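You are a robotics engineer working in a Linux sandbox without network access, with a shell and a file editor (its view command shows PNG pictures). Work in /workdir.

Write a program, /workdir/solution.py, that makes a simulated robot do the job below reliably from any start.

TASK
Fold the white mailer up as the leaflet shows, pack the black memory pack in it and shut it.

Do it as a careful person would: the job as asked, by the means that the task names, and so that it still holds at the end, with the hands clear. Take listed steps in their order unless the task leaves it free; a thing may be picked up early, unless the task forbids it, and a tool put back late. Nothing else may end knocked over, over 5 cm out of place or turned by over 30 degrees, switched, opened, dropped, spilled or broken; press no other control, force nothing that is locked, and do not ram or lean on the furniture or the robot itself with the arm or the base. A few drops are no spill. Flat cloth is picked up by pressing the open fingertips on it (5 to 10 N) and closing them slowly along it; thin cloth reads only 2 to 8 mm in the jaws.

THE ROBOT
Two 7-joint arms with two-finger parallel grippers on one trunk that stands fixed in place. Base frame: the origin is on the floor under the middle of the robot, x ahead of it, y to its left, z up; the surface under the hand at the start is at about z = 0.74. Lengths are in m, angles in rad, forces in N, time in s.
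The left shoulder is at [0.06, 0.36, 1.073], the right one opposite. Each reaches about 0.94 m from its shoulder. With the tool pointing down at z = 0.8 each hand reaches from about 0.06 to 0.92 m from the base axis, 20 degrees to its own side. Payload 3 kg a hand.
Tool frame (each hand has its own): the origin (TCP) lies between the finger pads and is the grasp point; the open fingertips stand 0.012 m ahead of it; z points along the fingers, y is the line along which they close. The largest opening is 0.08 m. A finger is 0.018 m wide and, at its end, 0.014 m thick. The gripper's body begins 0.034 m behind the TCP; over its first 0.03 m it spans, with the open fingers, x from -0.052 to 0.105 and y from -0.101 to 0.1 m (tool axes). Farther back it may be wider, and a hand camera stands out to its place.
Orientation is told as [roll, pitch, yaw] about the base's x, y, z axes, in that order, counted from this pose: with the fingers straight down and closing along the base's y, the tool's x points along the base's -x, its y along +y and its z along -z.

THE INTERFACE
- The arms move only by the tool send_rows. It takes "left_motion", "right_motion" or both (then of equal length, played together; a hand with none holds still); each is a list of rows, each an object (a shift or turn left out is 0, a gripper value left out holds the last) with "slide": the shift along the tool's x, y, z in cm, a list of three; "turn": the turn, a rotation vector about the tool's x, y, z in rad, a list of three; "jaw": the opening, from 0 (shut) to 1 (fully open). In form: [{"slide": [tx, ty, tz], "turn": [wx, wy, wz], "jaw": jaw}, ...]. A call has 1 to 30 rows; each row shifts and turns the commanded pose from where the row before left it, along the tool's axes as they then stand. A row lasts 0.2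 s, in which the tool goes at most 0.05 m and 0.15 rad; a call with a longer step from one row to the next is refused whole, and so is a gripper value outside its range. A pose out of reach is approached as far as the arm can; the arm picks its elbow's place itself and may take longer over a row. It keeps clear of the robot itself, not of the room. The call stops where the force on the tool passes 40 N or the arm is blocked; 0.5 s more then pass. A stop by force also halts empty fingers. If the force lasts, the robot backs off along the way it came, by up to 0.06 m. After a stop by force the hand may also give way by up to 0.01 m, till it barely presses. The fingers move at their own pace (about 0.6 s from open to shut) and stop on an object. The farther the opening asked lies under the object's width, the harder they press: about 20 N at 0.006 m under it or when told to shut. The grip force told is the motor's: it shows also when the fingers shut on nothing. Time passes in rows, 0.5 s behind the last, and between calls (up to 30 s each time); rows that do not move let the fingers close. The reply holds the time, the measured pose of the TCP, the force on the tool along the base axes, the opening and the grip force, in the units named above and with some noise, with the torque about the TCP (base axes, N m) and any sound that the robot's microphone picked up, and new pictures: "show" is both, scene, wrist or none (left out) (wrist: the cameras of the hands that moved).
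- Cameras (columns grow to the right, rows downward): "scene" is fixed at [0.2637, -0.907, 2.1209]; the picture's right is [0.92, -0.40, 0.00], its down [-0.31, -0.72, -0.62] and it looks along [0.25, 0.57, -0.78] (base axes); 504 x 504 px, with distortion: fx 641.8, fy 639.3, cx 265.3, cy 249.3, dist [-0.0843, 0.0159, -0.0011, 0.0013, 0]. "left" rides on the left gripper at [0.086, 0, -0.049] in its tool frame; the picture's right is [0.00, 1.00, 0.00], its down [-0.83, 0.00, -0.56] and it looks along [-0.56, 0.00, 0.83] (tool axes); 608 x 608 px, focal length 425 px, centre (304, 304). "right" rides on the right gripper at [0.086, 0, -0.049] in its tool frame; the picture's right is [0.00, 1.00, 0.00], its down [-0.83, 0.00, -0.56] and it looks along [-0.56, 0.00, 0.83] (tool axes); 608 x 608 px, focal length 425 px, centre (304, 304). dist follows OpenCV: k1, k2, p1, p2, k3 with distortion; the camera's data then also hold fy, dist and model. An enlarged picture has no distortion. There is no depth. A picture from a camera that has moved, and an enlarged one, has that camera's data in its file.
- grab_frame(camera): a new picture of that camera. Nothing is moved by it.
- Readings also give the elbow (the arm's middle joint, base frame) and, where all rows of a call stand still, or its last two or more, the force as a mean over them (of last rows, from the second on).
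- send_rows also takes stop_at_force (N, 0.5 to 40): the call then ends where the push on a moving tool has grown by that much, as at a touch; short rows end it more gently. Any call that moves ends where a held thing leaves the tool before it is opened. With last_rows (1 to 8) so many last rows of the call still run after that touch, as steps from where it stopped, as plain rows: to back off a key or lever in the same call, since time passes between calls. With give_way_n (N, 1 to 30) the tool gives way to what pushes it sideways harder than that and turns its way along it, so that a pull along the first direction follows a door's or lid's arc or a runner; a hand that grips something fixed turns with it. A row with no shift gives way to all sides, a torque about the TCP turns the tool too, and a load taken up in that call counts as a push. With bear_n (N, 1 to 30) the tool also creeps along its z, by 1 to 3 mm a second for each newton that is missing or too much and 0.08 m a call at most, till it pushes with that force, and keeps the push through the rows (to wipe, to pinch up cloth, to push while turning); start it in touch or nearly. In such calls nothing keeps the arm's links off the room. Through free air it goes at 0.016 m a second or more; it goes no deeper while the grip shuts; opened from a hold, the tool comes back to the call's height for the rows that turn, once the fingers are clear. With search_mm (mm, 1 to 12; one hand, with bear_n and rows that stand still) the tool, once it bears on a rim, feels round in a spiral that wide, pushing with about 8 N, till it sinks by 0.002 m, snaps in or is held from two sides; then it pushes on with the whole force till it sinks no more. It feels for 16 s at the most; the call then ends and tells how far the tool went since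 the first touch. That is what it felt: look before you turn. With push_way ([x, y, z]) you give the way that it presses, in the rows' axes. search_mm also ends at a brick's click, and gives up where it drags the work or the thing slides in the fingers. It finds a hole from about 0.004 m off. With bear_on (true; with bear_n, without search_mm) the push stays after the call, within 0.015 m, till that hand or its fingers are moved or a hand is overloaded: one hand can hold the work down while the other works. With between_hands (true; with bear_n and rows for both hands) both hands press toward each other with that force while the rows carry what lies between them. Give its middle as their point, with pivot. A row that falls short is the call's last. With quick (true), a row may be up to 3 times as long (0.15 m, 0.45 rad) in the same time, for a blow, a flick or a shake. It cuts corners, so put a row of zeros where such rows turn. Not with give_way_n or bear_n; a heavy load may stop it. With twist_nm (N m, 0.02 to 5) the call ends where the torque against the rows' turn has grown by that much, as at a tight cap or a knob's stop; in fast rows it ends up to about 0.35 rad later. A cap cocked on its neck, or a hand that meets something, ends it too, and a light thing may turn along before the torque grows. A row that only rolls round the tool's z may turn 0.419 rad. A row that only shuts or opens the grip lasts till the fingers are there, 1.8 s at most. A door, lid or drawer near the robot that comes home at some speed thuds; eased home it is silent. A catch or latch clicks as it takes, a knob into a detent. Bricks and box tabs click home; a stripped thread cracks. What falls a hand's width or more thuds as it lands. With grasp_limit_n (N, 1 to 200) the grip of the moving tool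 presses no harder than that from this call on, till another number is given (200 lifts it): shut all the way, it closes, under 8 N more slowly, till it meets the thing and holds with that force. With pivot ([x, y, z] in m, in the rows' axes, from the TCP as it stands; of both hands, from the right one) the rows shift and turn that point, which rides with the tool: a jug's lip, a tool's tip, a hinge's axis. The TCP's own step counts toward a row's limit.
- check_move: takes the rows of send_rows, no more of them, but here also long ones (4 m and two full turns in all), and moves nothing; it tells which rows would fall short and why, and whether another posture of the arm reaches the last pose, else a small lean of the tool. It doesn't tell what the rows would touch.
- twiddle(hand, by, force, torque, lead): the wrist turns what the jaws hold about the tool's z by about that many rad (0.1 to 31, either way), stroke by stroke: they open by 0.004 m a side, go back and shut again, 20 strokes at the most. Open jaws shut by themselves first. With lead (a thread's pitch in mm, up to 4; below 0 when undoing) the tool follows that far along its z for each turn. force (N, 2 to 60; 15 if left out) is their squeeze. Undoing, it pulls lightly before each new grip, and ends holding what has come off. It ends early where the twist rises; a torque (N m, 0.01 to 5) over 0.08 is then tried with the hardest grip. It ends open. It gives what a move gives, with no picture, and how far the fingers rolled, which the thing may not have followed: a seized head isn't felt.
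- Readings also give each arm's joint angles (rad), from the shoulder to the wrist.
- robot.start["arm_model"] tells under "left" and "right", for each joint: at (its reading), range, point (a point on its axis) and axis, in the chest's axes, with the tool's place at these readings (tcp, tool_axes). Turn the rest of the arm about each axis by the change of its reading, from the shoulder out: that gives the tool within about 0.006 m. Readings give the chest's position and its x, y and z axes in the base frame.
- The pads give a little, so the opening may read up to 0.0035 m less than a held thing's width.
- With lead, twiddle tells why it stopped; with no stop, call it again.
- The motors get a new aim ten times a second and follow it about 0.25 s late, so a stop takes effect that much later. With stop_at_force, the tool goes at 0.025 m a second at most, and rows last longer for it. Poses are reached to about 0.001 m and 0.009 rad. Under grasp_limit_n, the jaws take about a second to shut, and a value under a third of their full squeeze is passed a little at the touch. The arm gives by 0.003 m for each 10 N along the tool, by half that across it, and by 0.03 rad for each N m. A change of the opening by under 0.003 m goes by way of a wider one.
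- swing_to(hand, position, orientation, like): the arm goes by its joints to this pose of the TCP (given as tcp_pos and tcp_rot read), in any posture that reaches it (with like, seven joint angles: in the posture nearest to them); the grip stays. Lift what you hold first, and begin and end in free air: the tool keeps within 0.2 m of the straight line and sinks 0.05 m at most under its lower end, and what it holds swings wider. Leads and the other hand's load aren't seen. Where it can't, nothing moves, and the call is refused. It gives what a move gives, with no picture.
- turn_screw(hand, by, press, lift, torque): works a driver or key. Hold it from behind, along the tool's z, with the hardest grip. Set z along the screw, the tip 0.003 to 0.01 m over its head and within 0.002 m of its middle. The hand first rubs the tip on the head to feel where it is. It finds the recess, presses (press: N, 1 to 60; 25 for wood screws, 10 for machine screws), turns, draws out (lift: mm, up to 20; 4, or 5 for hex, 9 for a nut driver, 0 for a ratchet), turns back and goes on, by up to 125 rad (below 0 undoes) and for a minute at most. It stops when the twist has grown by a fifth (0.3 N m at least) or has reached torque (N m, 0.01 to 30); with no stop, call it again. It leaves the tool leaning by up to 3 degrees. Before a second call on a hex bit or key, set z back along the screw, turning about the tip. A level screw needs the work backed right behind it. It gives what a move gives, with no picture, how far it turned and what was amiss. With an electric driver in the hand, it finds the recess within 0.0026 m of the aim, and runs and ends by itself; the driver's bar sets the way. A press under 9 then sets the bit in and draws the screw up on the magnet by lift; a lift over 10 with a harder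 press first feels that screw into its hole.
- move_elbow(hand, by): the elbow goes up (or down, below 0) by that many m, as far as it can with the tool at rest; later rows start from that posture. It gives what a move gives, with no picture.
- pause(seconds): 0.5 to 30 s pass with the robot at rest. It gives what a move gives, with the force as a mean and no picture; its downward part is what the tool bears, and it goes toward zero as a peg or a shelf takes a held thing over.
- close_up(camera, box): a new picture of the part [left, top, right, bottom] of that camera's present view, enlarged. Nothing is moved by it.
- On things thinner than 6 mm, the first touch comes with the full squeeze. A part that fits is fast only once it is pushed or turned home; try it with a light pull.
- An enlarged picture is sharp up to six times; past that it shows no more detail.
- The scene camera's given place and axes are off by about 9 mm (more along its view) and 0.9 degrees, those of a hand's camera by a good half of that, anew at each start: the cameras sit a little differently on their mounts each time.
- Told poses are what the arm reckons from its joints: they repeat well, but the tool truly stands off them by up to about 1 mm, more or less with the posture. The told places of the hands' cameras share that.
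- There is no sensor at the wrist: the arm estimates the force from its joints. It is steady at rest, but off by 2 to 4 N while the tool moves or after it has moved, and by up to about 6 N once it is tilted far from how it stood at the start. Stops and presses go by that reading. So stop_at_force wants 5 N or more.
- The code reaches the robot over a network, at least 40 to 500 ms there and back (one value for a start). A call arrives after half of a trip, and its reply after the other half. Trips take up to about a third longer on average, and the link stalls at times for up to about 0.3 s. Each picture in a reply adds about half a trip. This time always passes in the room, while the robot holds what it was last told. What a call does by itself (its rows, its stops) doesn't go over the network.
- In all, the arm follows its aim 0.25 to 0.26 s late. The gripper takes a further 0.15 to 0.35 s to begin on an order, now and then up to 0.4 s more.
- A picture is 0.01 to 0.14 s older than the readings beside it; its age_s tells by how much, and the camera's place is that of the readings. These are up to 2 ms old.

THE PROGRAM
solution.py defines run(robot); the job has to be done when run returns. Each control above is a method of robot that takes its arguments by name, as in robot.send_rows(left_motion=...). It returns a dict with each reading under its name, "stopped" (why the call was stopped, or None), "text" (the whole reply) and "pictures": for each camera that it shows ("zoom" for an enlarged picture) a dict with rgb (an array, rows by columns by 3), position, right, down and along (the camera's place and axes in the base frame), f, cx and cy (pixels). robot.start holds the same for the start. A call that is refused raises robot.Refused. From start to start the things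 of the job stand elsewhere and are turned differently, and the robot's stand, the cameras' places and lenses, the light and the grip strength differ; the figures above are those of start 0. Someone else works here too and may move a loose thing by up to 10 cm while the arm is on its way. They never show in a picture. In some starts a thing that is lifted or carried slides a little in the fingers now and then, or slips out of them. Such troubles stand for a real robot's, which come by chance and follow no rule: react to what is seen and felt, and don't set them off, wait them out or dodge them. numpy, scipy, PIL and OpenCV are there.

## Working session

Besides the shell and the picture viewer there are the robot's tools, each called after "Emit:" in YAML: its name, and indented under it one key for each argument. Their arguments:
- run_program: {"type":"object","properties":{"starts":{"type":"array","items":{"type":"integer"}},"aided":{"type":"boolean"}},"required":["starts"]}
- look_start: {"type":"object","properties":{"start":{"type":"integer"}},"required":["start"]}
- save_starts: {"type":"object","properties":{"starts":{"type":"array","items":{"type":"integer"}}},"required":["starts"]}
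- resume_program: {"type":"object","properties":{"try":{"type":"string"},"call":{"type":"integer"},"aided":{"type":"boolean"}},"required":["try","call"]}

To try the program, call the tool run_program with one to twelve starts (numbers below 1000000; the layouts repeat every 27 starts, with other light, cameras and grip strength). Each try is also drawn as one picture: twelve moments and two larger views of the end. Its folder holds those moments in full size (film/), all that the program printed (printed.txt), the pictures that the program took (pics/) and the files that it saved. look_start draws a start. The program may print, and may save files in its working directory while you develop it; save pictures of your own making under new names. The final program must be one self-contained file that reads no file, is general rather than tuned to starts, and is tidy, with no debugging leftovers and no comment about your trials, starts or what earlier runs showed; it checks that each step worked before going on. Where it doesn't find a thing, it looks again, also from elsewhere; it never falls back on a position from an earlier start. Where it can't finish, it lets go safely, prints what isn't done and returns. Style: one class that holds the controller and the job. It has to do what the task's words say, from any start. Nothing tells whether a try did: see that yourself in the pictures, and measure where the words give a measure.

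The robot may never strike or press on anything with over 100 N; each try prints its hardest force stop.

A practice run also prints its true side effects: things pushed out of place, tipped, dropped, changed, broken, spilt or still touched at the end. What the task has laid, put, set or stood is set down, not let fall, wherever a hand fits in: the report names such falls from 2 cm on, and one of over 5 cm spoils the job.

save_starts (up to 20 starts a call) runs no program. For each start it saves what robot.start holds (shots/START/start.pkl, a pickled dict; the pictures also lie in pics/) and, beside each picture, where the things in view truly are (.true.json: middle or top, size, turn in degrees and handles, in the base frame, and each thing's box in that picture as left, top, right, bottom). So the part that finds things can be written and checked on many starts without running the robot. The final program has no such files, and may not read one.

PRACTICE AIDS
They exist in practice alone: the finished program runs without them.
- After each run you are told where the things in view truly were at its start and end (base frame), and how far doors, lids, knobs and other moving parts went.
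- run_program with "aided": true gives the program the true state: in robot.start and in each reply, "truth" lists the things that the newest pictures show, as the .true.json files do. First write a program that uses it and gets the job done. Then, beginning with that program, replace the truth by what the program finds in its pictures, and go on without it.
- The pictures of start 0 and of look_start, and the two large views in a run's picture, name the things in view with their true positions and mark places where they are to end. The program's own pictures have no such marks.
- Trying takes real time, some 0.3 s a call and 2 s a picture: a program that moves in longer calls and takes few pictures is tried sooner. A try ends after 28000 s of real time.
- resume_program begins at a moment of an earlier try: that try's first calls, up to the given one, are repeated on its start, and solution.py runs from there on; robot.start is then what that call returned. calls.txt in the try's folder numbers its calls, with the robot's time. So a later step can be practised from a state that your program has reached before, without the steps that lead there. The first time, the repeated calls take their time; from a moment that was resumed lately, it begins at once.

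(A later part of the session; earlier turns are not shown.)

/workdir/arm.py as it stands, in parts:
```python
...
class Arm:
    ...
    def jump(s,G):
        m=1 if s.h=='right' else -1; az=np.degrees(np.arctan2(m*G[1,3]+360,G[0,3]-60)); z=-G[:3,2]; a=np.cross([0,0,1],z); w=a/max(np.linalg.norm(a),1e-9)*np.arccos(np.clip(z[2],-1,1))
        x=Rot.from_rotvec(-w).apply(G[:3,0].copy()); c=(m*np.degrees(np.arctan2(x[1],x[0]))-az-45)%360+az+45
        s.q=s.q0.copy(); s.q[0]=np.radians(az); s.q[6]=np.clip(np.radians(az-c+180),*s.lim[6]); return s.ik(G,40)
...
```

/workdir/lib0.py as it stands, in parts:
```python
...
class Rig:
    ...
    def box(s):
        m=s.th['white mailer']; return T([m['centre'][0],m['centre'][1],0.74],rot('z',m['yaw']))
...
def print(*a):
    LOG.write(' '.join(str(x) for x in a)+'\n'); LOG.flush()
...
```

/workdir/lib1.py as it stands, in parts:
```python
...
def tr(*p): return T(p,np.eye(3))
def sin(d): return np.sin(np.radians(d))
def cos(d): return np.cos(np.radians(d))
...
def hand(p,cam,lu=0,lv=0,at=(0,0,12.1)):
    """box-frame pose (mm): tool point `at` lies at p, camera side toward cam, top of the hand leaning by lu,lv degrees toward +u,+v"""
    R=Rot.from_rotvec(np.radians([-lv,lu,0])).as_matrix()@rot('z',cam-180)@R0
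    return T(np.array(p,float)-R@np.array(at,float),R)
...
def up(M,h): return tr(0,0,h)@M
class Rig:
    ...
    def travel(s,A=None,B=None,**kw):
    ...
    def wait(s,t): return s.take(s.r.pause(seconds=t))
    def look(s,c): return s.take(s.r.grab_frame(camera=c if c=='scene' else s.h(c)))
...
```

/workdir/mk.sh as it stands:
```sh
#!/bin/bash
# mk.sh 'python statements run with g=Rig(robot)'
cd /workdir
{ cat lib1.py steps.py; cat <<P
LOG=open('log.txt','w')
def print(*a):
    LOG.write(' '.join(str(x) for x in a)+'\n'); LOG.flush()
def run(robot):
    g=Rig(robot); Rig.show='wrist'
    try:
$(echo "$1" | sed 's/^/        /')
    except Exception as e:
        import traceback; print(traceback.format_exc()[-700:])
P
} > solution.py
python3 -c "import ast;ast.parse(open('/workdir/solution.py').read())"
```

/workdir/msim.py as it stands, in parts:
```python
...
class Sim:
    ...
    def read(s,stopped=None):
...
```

View /workdir/v/b.png

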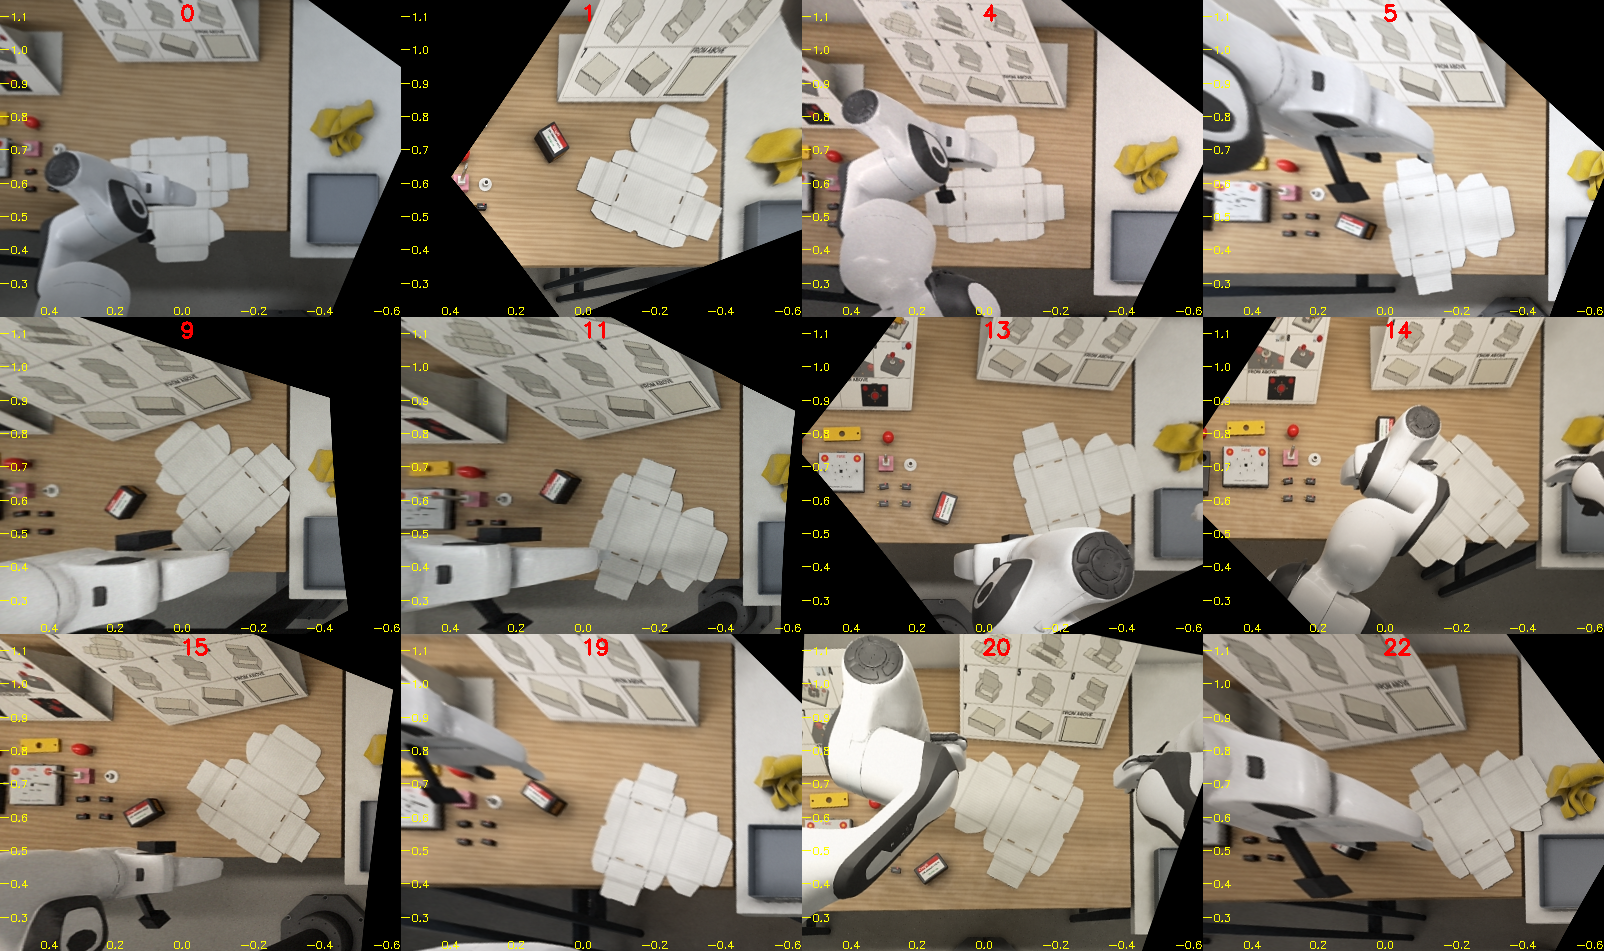

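```bash
cd /workdir; ls runs/033_start26/pics/*.png | wc -l; ls runs/033_start26/pics/*.png | tail -70 | xargs -n1 basename | tr '\n' ' '; ls runs/034_start26/pics/*.png | xargs -n1 basename | tr '\n' ' '; cat runs/033_start26/log.txt | cut -c1-170 | head -70
```

```text
21
043_scene.png 068_right.png 073_scene.png 080_scene.png 083_right.png 088_right.png 089_right.png 091_right.png 094_right.png 100_scene.png 107_left.png 111_left.png 112_left.png 113_left.png 116_left.png 142_left.png 153_left.png 158_scene.png 186_right.png 197_right.png 202_scene.png 204_scene.png 205_scene.png 206_scene.png 212_left.png 214_left.png 217_scene.png 223_left.png 224_left.png 227_left.png 228_left.png 231_left.png 237_scene.png 243_right.png 244_right.png 246_right.png 247_right.png 251_right.png 254_left.png 258_scene.png [9] 97s touch A[ -1. 278.   1.] F[2. 7. 0.] B[-162.    0.    6.] F[ 1. -2. 15.] box d[-0.7 -0.7] 0.0 tilt 0 | fw 86
[10] 100s lift A[ -0. 273.  19.] F[ 0.  4. -1.] B[-162.   -0.    6.] F[ 1. -4. 15.] box d[-0.  -2.8] -1.0 tilt 0 | bw 4 fw 86 l 5
[11] 102s swap A[  1. 271.  19.] F[2. 4. 1.] B[-162.   -1.    6.] F[-0. -5. 16.] box d[-0.7 -3.5] -1.0 tilt 0 | bw 4 fw 86 l 5
[12] 106s lean A[  1. 260.  12.] F[ 4.  5. -2.] B[-163.   -1.    6.] F[-1. -6. 16.] box d[-0.7 -3.5] -1.0 tilt 0 | bw 4 fw 86 lbe 1 l 5 tf 1
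[13] 110s 60 A[ -0. 165. 170.] F[ 1.  2. -2.] B[-163.   -1.    6.] F[-0. -5. 16.] box d[-0.7 -3.5] -1.0 tilt 1 | bw 49 fw 86 lbe 1 low -3 l 13 tf 3
[14] 112s 100 A[ -0.  32. 193.] F[-1.  2. -2.] B[-163.   -0.    6.] F[-0. -3. 16.] box d[-0.7 -3.5] -1.0 tilt 0 | bw 91 fw 86 lbe 1 l 10 tf 3
[15] 116s slid A[-0. 48. 37.] F[0. 2. 4.] B[-163.   -0.    6.] F[-0. -3. 16.] box d[-0.7 -3.5] -1.0 tilt 0 | bw 112 fw 86 lbe 1 tf 1
[16] 119s 150 A[-1. 32. 25.] F[ 6.  9. 22.] B[-163.   -0.    6.] F[-1. -2. 14.] box d[-0.7 -3.5] -1.0 tilt 0 | bw 142 fw 86 lbe -8 rbe -8 tf 1
[18] 128s held A[-1. 28. 20.] F[ 3.  3. 16.] B[-163.   -0.    6.] F[-1. -3. 15.] box d[-0.7 -3.5] -1.0 tilt 0 | bw 151 fw 86 lbe -39 rbe -39
[19] 132s free A[  0. 114.  39.] F[ 2. -1. -0.] B[-163.   -0.    6.] F[-1. -2. 16.] box d[-0.7 -3.5] -1.0 tilt 0 | bw 89 fw 86 lbe -18 rbe -18
[20] 136s off A[260.  99. 130.] F[-1.  0. -0.] B[-162.   -0.    6.] F[-2. -4. 16.] box d[-0.7 -3.5] -1.0 tilt 0 | bw 89 fw 86 lbe -18 rbe -18
[31] 160s front A[113. -26.  22.] F[ 2.  1. -0.] B[-58. -56.  25.] F[-1. -2.  6.] box d[1. 1.] 0.0 tilt 0 | bw 83 fw 90 lbe -18 lfe -10 rbe -18 rfe 152
[34] 173s behind A[129. 137.  24.] F[ 1. -2. -2.] B[-57. -57.  25.] F[ 1. -2.  5.] box d[ 1. -0.] 0.0 tilt 0 | bw 83 fw 90 lbe -18 lfe -10 rbe -18 rfe 88
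[35] 179s 80 A[151.  20.  29.] F[ 2.  2. -1.] B[-58. -56.  25.] F[-2. -1.  6.] box d[ 1. -0.] 0.0 tilt 0 | bw 84 fw 90 lbe -18 lfe -10 rbe 84 rfe 88
[36] 181s back A[112.  28.  29.] F[ 2. -2. -0.] B[-58. -56.  25.] F[-2. -1.  5.] box d[0. 1.] 1.0 tilt 0 | bw 84 fw 90 lbe -18 lfe -10 rbe 144 rfe 88
[38] 191s free A[214. -11.  61.] F[ 2.  2. -2.] B[-58. -56.  25.] F[-2. -2.  6.] box d[ 1. -0.] 0.0 tilt 0 | bw 80 fw 90 lbe -18 lfe -10 rbe 83 rfe 88
[49] 217s front A[113. -26.  22.] F[ 1.  0. -0.] B[-57. -58.  26.] F[ 1. -3.  7.] box d[-0. -1.] 0.0 tilt 0 | bw 79 fw 90 lbe -18 lfe 149 rbe 83
[52] 231s behind A[129. 138.  23.] F[-1. -1. -0.] B[-57. -58.  26.] F[-1. -1.  7.] box d[-0. -1.] 0.0 tilt 0 | bw 79 lbe -18 rbe 83
[53] 236s 80 A[150.  21.  27.] F[ 1. -1.  1.] B[-57. -58.  26.] F[1. 1. 7.] box d[-0. -1.] 0.0 tilt 0 | bw 86 lbe 85 lfe 87 rbe 83
[54] 239s back A[113.  28.  27.] F[ 1. -1.  0.] B[-57. -58.  26.] F[2. 0. 6.] box d[-0. -1.] 0.0 tilt 0 | bw 85 fw 90 lbe 148 lfe 87 rbe 83
[56] 248s free A[214. -10.  60.] F[ 1. -0. -1.] B[-57. -58.  26.] F[-0. -1.  6.] box d[-0. -1.] 0.0 tilt 0 | bw 83 lbe 87 rbe 83
[60] 258s touch A[217. -11.   1.] F[12. -1.  4.] B[-58. -57.  26.] F[ 0. -3. 16.] box d[-0. -1.] 0.0 tilt 0 | bw 83 lbe 87
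[61] 261s lift A[213. -10.   8.] F[10.  2.  3.] B[-59. -57.  26.] F[-3. -4. 14.] box d[ 2. -1.] 0.0 tilt 0 | bw 83 lbe 87 liw 6 low 3 lwt 6
[62] 263s swap A[212. -13.   8.] F[15. -0.  6.] B[-59. -57.  26.] F[-4. -3. 14.] box d[ 2. -1.] 0.0 tilt 0 | bw 83 lbe 87 liw 8 lwt 8
[63] 267s 18 A[195. -15.  27.] F[ 2. -1. -1.] B[-60. -57.  26.] F[-5. -4. 15.] box d[ 3. -0.] 0.0 tilt 0 | bw 83 lbe 87 liw 9 low 14 lwt 10
[64] 270s 60 A[148. -36.  79.] F[ 2. -1. -1.] B[-60. -57.  26.] F[-5. -1. 13.] box d[ 2. -1.] 0.0 tilt 0 | bw 83 lbe 87 liw 6 low 55 lwt 7
[65] 272s 85 A[111. -47.  89.] F[ 2. -1. -3.] B[-59. -57.  26.] F[-4. -2. 15.] box d[ 2. -1.] 0.0 tilt 0 | bw 83 lbe 87 liw 5 low 78 lwt 6
[67] 279s off A[216. -31.  65.] F[ 0. -1. -0.] B[-59. -57.  26.] F[-2. -2. 12.] box d[ 2. -1.] 0.0 tilt 0 | bw 83 lbe 87 liw 1 low 42 lwt 1
[69] 286s 90 A[127.  -4.  82.] F[ 3. -2. -1.] B[-59. -57.  26.] F[-2. -2. 12.] box d[ 2. -1.] 0.0 tilt 0 | bw 83 lbe 89 liw 3 low 88 lwt 4
[70] 289s 140 A[85. -4. 68.] F[3. 0. 2.] B[-59. -57.  26.] F[-2. -1. 12.] box d[ 2. -0.] 0.0 tilt 0 | bw 83 lbe 90 liw 12 low 90 lwt 48
[71] 291s 180 A[72. -4. 49.] F[ 2. -1.  3.] B[-59. -57.  26.] F[-2. -1. 10.] box d[ 2. -0.] 0.0 tilt 0 | bw 83 lbe 90 liw 14 low 90 lwt 77
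[72] 294s 210 A[71. -4. 30.] F[2. 0. 3.] B[-59. -57.  26.] F[-1. -1. 10.] box d[ 2. -0.] 0.0 tilt 0 | bw 84 lbe 90 liw 33 low 90 lwt 91
[73] 296s 230 A[72. -4. 17.] F[-0. -0.  1.] B[-59. -57.  26.] F[-2. -3. 12.] box d[ 2. -0.] 0.0 tilt 0 | bw 85 lbe 90 liw 42 low 90 lwt 96
   [75] stopped: stopped in row 3 (left hand): the held thing left the tool; the commanded pose is now the 
   [77] stopped: stopped in row 2 (left hand): the held thing left the tool; the commanded pose is now the 
[78] 304s gap A[89. -4. 19.] F[ 1. -1. -0.] B[-59. -57.  26.] F[ 1. -2. -1.] box d[ 2. -1.] 0.0 tilt 0 | bw 86 lfe 90 liw 99 low 90 lwt 80
opening 0.0146
   [79] heard: click, click
[79] 306s down A[89. -4. 12.] F[ 1. -0.  0.] B[-59. -57.  26.] F[ 1. -1. -2.] box d[ 2. -1.] 0.0 tilt 0 | bw 86 lfe 90 liw 98 low 90 lwt 81
[80] 308s down A[89. -3. 11.] F[ 1. -0.  5.] B[-59. -57.  26.] F[ 1. -1. -1.] box d[ 2. -1.] 0.0 tilt 0 | bw 86 lfe 90 liw 98 low 90 lwt 82
[81] 310s down A[88. -3. 10.] F[ 1. -4. 11.] B[-59. -57.  26.] F[ 1. -0. -1.] box d[ 2. -1.] 0.0 tilt 0 | bw 86 lfe 90 liw 96 low 90 lwt 83
[82] 311s shut A[88. -3. 10.] F[ 1. -2.  7.] B[-59. -57.  26.] F[ 0. -2. -1.] box d[ 2. -0.] 0.0 tilt 0 | bw 86 lfe 90 liw 94 low 90 lwt 86
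opening 0.0092
[83] 313s open A[89. -4. 14.] F[0. 0. 1.] B[-59. -57.  26.] F[ 1. -2.  0.] box d[ 2. -1.] 0.0 tilt 0 | bw 86 lfe 90 liw 93 low 89 lwt 86
[84] 314s free A[90. -4. 65.] F[ 0. -1. -1.] B[-59. -57.  26.] F[ 0. -2. -0.] box d[ 2. -1.] 0.0 tilt 0 | bw 86 lfe 90 liw 93 low 89 lwt 86
[86] 320s pressed A[87. -4. 56.] F[ 5. -7. 22.] B[-59. -57.  26.] F[ 1.  1. -1.] box d[ 2. -0.] 0.0 tilt 0 | bw 86 lfe 90 liw 88 low 90 lwt 91
[87] 321s free A[130. -30. 110.] F[ 1. -0.  0.] B[-59. -57.  26.] F[ 0. -2. -1.] box d[ 1. -1.] 0.0 tilt 0 | bw 86 lfe 90 liw 88 low 89 lwt 91
[88] 321s D A[130. -30. 110.] F[ 1. -0.  0.] B[-59. -57.  26.] F[ 0. -2. -1.] box d[ 2. -1.] 0.0 tilt 0 | bw 86 lfe 90 liw 88 low 89 lwt 91
[100] 349s touch A[217. -12.   1.] F[8. 3. 1.] B[-58. -57.  26.] F[-4. -4. 12.] box d[-0. -1.] 0.0 tilt 0 | bw 86 rbe 82
[101] 352s lift A[213. -12.  10.] F[7. 3. 1.] B[-59. -57.  26.] F[-9. -5. 13.] box d[-1. -1.] 0.0 tilt 0 | bw 86 rbe 82 riw 8 row 1 rwt 8
[102] 354s swap A[212. -15.  10.] F[12. -0.  2.] B[-59. -57.  26.] F[-7. -4. 11.] box d[-2.  0.] 0.0 tilt 0 | bw 86 rbe 82 riw 10 rwt 9
[103] 358s 18 A[196. -14.  28.] F[ 3. -3. -2.] B[-59. -56.  26.] F[-5. -1. 10.] box d[-3.  1.] 1.0 tilt 0 | bw 86 rbe 82 riw 11 row 12 rwt 12
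[104] 361s 60 A[149. -35.  80.] F[ 1. -1. -3.] B[-58. -56.  26.] F[-5. -2. 10.] box d[-1.  0.] 0.0 tilt 1 | bw 86 rbe 84 riw 7 row 54 rwt 8
[105] 363s 85 A[113. -47.  90.] F[ 1. -2.  0.] B[-58. -56.  26.] F[-3.  0. 11.] box d[-1.  0.] 0.0 tilt 1 | bw 86 rbe 88 riw 6 row 77 rwt 7
[107] 369s off A[218. -31.  65.] F[-2. -1. -2.] B[-57. -56.  26.] F[-3. -1. 11.] box d[0. 0.] 0.0 tilt 1 | bw 86 rbe 83 riw 1 row 42 rwt 1
[109] 376s 90 A[129.  -4.  83.] F[ 0. -3. -3.] B[-57. -56.  26.] F[-2. -2. 11.] box d[0. 0.] 0.0 tilt 0 | bw 86 rbe 89 riw 3 row 87 rwt 4
[110] 379s 140 A[86. -4. 69.] F[ 4. -1.  1.] B[-57. -56.  26.] F[-2. -2. 10.] box d[-1.  1.] 0.0 tilt 0 | bw 86 rbe 90 riw 11 row 90 rwt 48
[111] 382s 180 A[74. -5. 49.] F[-1. -1.  3.] B[-57. -56.  26.] F[-0. -0. 10.] box d[-1.  1.] 0.0 tilt 0 | bw 86 rbe 90 riw 10 row 90 rwt 81
[112] 384s 210 A[74. -4. 30.] F[ 0. -1.  6.] B[-57. -56.  26.] F[-1. -1.  8.] box d[0. 1.] 0.0 tilt 0 | bw 86 rbe 90 riw 24 row 90 rwt 99
[113] 386s 230 A[73. -4. 17.] F[-2.  0.  4.] B[-57. -56.  26.] F[-2. -1.  9.] box d[0. 1.] 0.0 tilt 0 | bw 86 rbe 90 riw 39 row 90 rwt 99
[118] 393s gap A[88. -4. 20.] F[-1. -1.  6.] B[-56. -57.  26.] F[-1.  0.  8.] box d[0. 0.] 0.0 tilt 0 | bw 86 rfe 90 riw 100 row 89 rwt 72
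opening 0.0137
[119] 395s down A[88. -3. 17.] F[-1. -3. 14.] B[-56. -57.  26.] F[-1. -1.  9.] box d[0. 0.] 0.0 tilt 0 | bw 86 rfe 90 riw 104 row 90 rwt 70
[120] 398s down A[89. -3. 12.] F[-1.  0. 12.] B[-56. -57.  26.] F[-2. -0. 10.] box d[0. 0.] 0.0 tilt 0 | bw 86 rfe 90 riw 107 row 90 rwt 70
[121] 399s down A[89. -3. 12.] F[-1. -3. 20.] B[-56. -57.  26.] F[-0. -0.  9.] box d[0. 0.] 0.0 tilt 0 | bw 86 rfe 90 riw 106 row 90 rwt 70
[122] 401s shut A[90. -3. 12.] F[ 1. -3. 18.] B[-56. -57.  26.] F[1. 2. 7.] box d[0. 0.] 0.0 tilt 0 | bw 86 rfe 90 riw 107 row 90 rwt 73
opening 0.0092
[123] 402s open A[90. -4. 14.] F[ 1. -0.  0.] B[-56. -57.  25.] F[-2. -0.  8.] box d[0. 0.] 0.0 tilt 0 | bw 86 rfe 90 riw 102 row 90 rwt 78
[124] 404s free A[90. -5. 66.] F[-0.  0. -0.] B[-56. -57.  25.] F[-0. -1.  9.] box d[0. 0.] 0.0 tilt 0 | bw 86 rfe 90 riw 101 row 90 rwt 78
   [126] heard: click, click
```

```bash
cd /workdir; cat arm.py | head -80; cat mrun.py; grep -n "def \|^class " msim.py
```

```text
"""approximate kinematics and arm-arm clearance (mm, world)"""
import numpy as np, pickle
from scipy.spatial.transform import Rotation as Rot
AM=pickle.load(open('/workdir/shots/4/start.pkl','rb'))['arm_model']
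def rodr(a,t):
    K=np.array([[0,-a[2],a[1]],[a[2],0,-a[0]],[-a[1],a[0],0]]); return np.eye(3)+np.sin(t)*K+(1-np.cos(t))*K@K
class Arm:
    def __init__(s,h):
        m=AM[h]; s.h=h; s.q0=np.array(m['at']); s.q=s.q0.copy(); s.lim=np.array(m['range']); s.p=np.array(m['point'])*1000+[0,0,1073]; s.a=np.array(m['axis']); s.a/=np.linalg.norm(s.a,axis=1)[:,None]
        s.M0=np.eye(4); s.M0[:3,:3]=Rot.from_matrix(np.array(m['tool_axes']).T).as_matrix(); s.M0[:3,3]=np.array(m['tcp'])*1000+[0,0,1073]
        p=s.p; w=p[4]; f=s.a[4]*np.sign(s.a[4]@(w-p[3])); side=s.a[5]*np.sign(s.a[5][1])*(1 if h=='right' else -1)*BULGE; z=s.M0[:3,2]
        S=[(4,w+side*45,58),(4,w-f*230,60),(4,w-f*180+side*35,52),(3,p[3],70),(3,w-f*300,62)]+[(4,w-f*k+side*75,33) for k in(60,100,140)]
        S+=[(5,w,52),(5,p[6]-107*z-35*z,50),(5,p[6]-107*z,50),(5,p[6]-80*z,46),(5,(w+p[6]-107*z)/2,50)]
        H=[((0,0,-135),46),((0,0,-110),40),((-36,0,-65),20),((90,0,-66),26),((55,0,-92),16)]+[((0,y,zz),r) for y in(-78,-52,-26,0,26,52,78) for zz,r in((-56,23),(-78,27))]
        S+=[(6,(s.M0@[*c,1])[:3],r) for c,r in H]
        s.sl=np.array([x[0] for x in S]); s.sc=np.array([[*x[1],1] for x in S]); s.sr=np.array([x[2] for x in S])
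    def fk(s,q):
        M=np.eye(4); L=[]; J=[]
        for i in range(7):
            J.append(((M@[*s.p[i],1])[:3],M[:3,:3]@s.a[i])); R=rodr(s.a[i],q[i]-s.q0[i]); D=np.eye(4); D[:3,:3]=R; D[:3,3]=s.p[i]-R@s.p[i]; M=M@D; L.append(M)
        E=M@s.M0; return E,np.array([np.r_[np.cross(a,E[:3,3]-p)/300,a] for p,a in J]).T,np.array(L)
    def ik(s,G,n=12):
        q=s.q.copy()
        for k in range(n):
            E,J,L=s.fk(q); e=np.r_[(G[:3,3]-E[:3,3])/300,Rot.from_matrix(G[:3,:3]@E[:3,:3].T).as_rotvec()]
            Ji=J.T@np.linalg.inv(J@J.T+1e-3*np.eye(6)); pull=(s.q0-q)*[.1,.3,.3,.1,.1,.1,0]*(k<n-3)
            q=np.clip(q+np.clip(Ji@e+(np.eye(7)-Ji@J)@pull,-.3,.3),*s.lim.T)
        s.q=q; E,J,L=s.fk(q); s.c=np.einsum('nij,nj->ni',L[s.sl],s.sc)[:,:3]
        s.err=max(np.linalg.norm(G[:3,3]-E[:3,3]),300*Rot.from_matrix(G[:3,:3]@E[:3,:3].T).magnitude()); return s.err
    def jump(s,G):
        m=1 if s.h=='right' else -1; az=np.degrees(np.arctan2(m*G[1,3]+360,G[0,3]-60)); z=-G[:3,2]; a=np.cross([0,0,1],z); w=a/max(np.linalg.norm(a),1e-9)*np.arccos(np.clip(z[2],-1,1))
        x=Rot.from_rotvec(-w).apply(G[:3,0].copy()); c=(m*np.degrees(np.arctan2(x[1],x[0]))-az-45)%360+az+45
        s.q=s.q0.copy(); s.q[0]=np.radians(az); s.q[6]=np.clip(np.radians(az-c+180),*s.lim[6]); return s.ik(G,40)
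def clearance(A,B):
    d=np.linalg.norm(A.c[:,None]-B.c[None],axis=2)-A.sr[:,None]-B.sr[None]; i,j=np.unravel_index(d.argmin(),d.shape); return d[i,j],A.sl[i]+1,B.sl[j]+1
BULGE=1
"""python3 mrun.py from_ckpt|new to_ckpt step [step...]"""
import sys,time,os
from msim import Sim
exec(open('lib1.py').read()); exec(open('steps.py').read())
os.makedirs('ck',exist_ok=True); t=time.time()
s=eval('Sim(%s)'%sys.argv[1][3:]) if sys.argv[1].startswith('new') else Sim.load('ck/'+sys.argv[1])
g=Rig(s); g.cmd={h:T(M[:3,3]*1000,M[:3,:3]) for h,M in s.cmd.items()}; s.peak=0
try:
    for st in sys.argv[3:]: g.locate(); exec(st if '(' in st or '=' in st else 'step%s(g)'%st)
finally:
    s.sheet(); s.save('ck/'+sys.argv[2]); print('peak %.0f N, %.0f s'%(s.peak,time.time()-t))
5:def mir(p,su=1,sv=1): return [(su*a,sv*b) for a,b in p]
6:def rect(a,b,c,d): return [(a,c),(b,c),(b,d),(a,d)]
30:def _edges(v):
33:def _samp(n):
41:def build(pose,mu,pack,edge):
43:    def mesh(v):
45:    def body(n):
73:class Sim:
76:    def __init__(s,pose=(0.594,-0.12,-178),mu=0.6,pack=(0.55,0.3,0),edge=0.2,my=1.38):
86:    def ctl(s,h,M):
89:    def force(s,h):
92:    def run(s,T,to=None,stop=None):
120:    def near(s):
134:    def set(s,stiff=(),**ang):
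140:    def pose(s,h):
142:    def read(s,stopped=None):
147:        def th(n,b):
151:    def send_rows(s,left_motion=None,right_motion=None,show=None,stop_at_force=None,**kw):
166:    def armcheck(s):
175:    def pause(s,seconds): s.run(seconds); return s.read()
176:    def grab_frame(s,camera): return s.read()
177:    def view(s,az=-60,el=30,dist=0.55,n=380,at=(0,0.02,0.06),label=''):
194:    def sheet(s,f='v/a.png',cols=4):
199:    def save(s,f): pickle.dump({**s.__dict__,'shots':[]},open(f,'wb'))
201:    def load(f):
```

```bash
cd /workdir; cat >> steps.py <<'E'
def viewpose(x,y,cam,tilt,dist):
    return hand([x+dist*sin(tilt)*cos(cam),y+dist*sin(tilt)*sin(cam),dist*cos(tilt)],cam,(tilt-34)*cos(cam),(tilt-34)*sin(cam),at=(86,0,-49))
def survey(g):
    c=(g.box@[0,78,0,1])[:2]; g.box=tr(0,0,740); g.side=1
    def shot(**k):
        g.travel(**k); g.wait(0.5)
    shot(A=viewpose(600,-200,180,15,430),B=viewpose(600,170,180,15,430)); g.look('A'); g.look('B')
    shot(A=viewpose(*c,270,22,370),B=hand([450,330,280],180)); g.look('A')
    shot(A=viewpose(*c,350,5,370)); g.look('A')
    shot(A=viewpose(*c,190,30,370)); g.look('A')
    shot(A=hand([400,-480,290],200)); shot(B=viewpose(*c,150,22,370)); g.look('B')
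    shot(B=viewpose(*c,90,30,370)); g.look('B')
    shot(B=viewpose(*c,20,5,370)); g.look('B')
E
cat > /tmp/t.py <<'E'
import sys; sys.path.insert(0,'/workdir')
from arm import *
exec(open('/workdir/lib1.py').read()); exec(open('/workdir/steps.py').read())
for c in((490,-280),(680,-310),(620,-30),(490,-30)):
  for h,v in(('right',(600,-200,180,15,430)),('left',(600,170,180,15,430)),('right',(*c,270,22,370)),('right',(*c,350,5,370)),('right',(*c,190,30,370)),('left',(*c,150,22,370)),('left',(*c,90,30,370)),('left',(*c,20,5,370))):
    a=Arm(h); M=up(viewpose(*v),740); e=a.jump(M); print(h,v,M[:3,3].round(0),round(e,1),a.q.round(2))
E
python3 /tmp/t.py; ./mk.sh "survey(g)"
```

```text
right (600, -200, 180, 15, 430) [ 554. -200. 1081.] 0.0 [0.24 0.1  0.04 1.87 0.09 1.49 0.26]
left (600, 170, 180, 15, 430) [ 554.  170. 1081.] 0.0 [0.28 0.13 0.05 1.83 0.1  1.49 0.31]
right (490, -280, 270, 22, 370) [ 490. -345. 1017.] 0.0 [ 0.1  -0.27  0.01  2.51 -0.26  0.94 -1.31]
right (490, -280, 350, 5, 370) [ 471. -277. 1024.] 0.0 [ 0.11 -0.49  0.09  2.86 -0.43  0.33 -2.39]
right (490, -280, 190, 30, 370) [ 389. -298. 1006.] 0.0 [ 0.18 -0.55  0.01  2.77  0.01  0.99  0.01]
left (490, -280, 150, 22, 370) [ 434. -248. 1017.] 0.0 [0.92 0.74 0.12 1.09 0.02 1.5  0.49]
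left (490, -280, 90, 30, 370) [ 490. -177. 1006.] 0.0 [ 0.81  0.53  0.12  1.49 -0.11  1.19 -0.61]
left (490, -280, 20, 5, 370) [ 472. -287. 1024.] 0.0 [ 1.1   0.74  0.02  1.15 -0.55  1.24 -1.5 ]
right (600, -200, 180, 15, 430) [ 554. -200. 1081.] 0.0 [0.24 0.1  0.04 1.87 0.09 1.49 0.26]
left (600, 170, 180, 15, 430) [ 554.  170. 1081.] 0.0 [0.28 0.13 0.05 1.83 0.1  1.49 0.31]
right (680, -310, 270, 22, 370) [ 680. -375. 1017.] 0.0 [ 0.07  0.27 -0.04  1.86 -0.23  1.03 -1.42]
right (680, -310, 350, 5, 370) [ 661. -307. 1024.] 0.0 [ 0.1   0.06 -0.03  2.29 -0.39  0.31 -2.54]
right (680, -310, 190, 30, 370) [ 579. -328. 1006.] 0.0 [ 0.08  0.03 -0.02  2.2  -0.01  0.99 -0.11]
left (680, -310, 150, 22, 370) [ 624. -278. 1017.] 420.9 [ 0.88  1.59  0.2   0.41 -0.04  2.39  0.34]
left (680, -310, 90, 30, 370) [ 680. -207. 1006.] 235.1 [ 0.75  1.38 -0.03  0.41 -0.02  1.89 -0.83]
left (680, -310, 20, 5, 370) [ 662. -317. 1024.] 311.0 [ 0.89  1.45 -0.36  0.41 -0.08  1.69 -1.95]
right (600, -200, 180, 15, 430) [ 554. -200. 1081.] 0.0 [0.24 0.1  0.04 1.87 0.09 1.49 0.26]
left (600, 170, 180, 15, 430) [ 554.  170. 1081.] 0.0 [0.28 0.13 0.05 1.83 0.1  1.49 0.31]
right (620, -30, 270, 22, 370) [ 620.  -95. 1017.] 0.0 [ 0.44  0.32  0.06  1.77 -0.22  1.17 -0.98]
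right (620, -30, 350, 5, 370) [ 601.  -27. 1024.] 0.0 [ 0.52  0.18  0.07  2.07 -0.65  0.61 -1.88]
right (620, -30, 190, 30, 370) [ 519.  -48. 1006.] 0.0 [0.48 0.13 0.11 2.07 0.02 1.01 0.41]
left (620, -30, 150, 22, 370) [ 564.    2. 1017.] 0.0 [ 0.53  0.38  0.1   1.65 -0.02  1.32  0.1 ]
left (620, -30, 90, 30, 370) [ 620.   73. 1006.] 0.0 [ 0.43  0.32  0.07  1.8  -0.09  1.05 -1.03]
left (620, -30, 20, 5, 370) [ 602.  -37. 1024.] 0.0 [ 0.65  0.31  0.06  1.85 -0.65  0.82 -1.67]
right (600, -200, 180, 15, 430) [ 554. -200. 1081.] 0.0 [0.24 0.1  0.04 1.87 0.09 1.49 0.26]
left (600, 170, 180, 15, 430) [ 554.  170. 1081.] 0.0 [0.28 0.13 0.05 1.83 0.1  1.49 0.31]
right (490, -30, 270, 22, 370) [ 490.  -95. 1017.] 0.0 [ 0.49 -0.    0.12  2.19 -0.2   1.08 -0.86]
right (490, -30, 350, 5, 370) [ 471.  -27. 1024.] 0.0 [ 0.57 -0.1   0.17  2.4  -0.68  0.63 -1.7 ]
right (490, -30, 190, 30, 370) [ 389.  -48. 1006.] 0.0 [ 0.6  -0.17  0.15  2.43  0.08  0.94  0.52]
left (490, -30, 150, 22, 370) [ 434.    2. 1017.] 0.0 [0.6  0.08 0.15 2.08 0.04 1.19 0.21]
left (490, -30, 90, 30, 370) [ 490.   73. 1006.] 0.0 [ 0.49  0.01  0.12  2.23 -0.07  0.94 -0.92]
left (490, -30, 20, 5, 370) [ 472.  -37. 1024.] 0.0 [ 0.7   0.06  0.17  2.18 -0.68  0.83 -1.48]
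```

```bash
cd /workdir; sed -i 's/shot(A=hand(\[400,-480,290\],200)); shot(B=/c=[min(c[0],600),max(c[1],-190)]; shot(A=hand([400,-480,290],200)); shot(B=/' steps.py; ./mk.sh "survey(g)"
```

```text
(no output)
```

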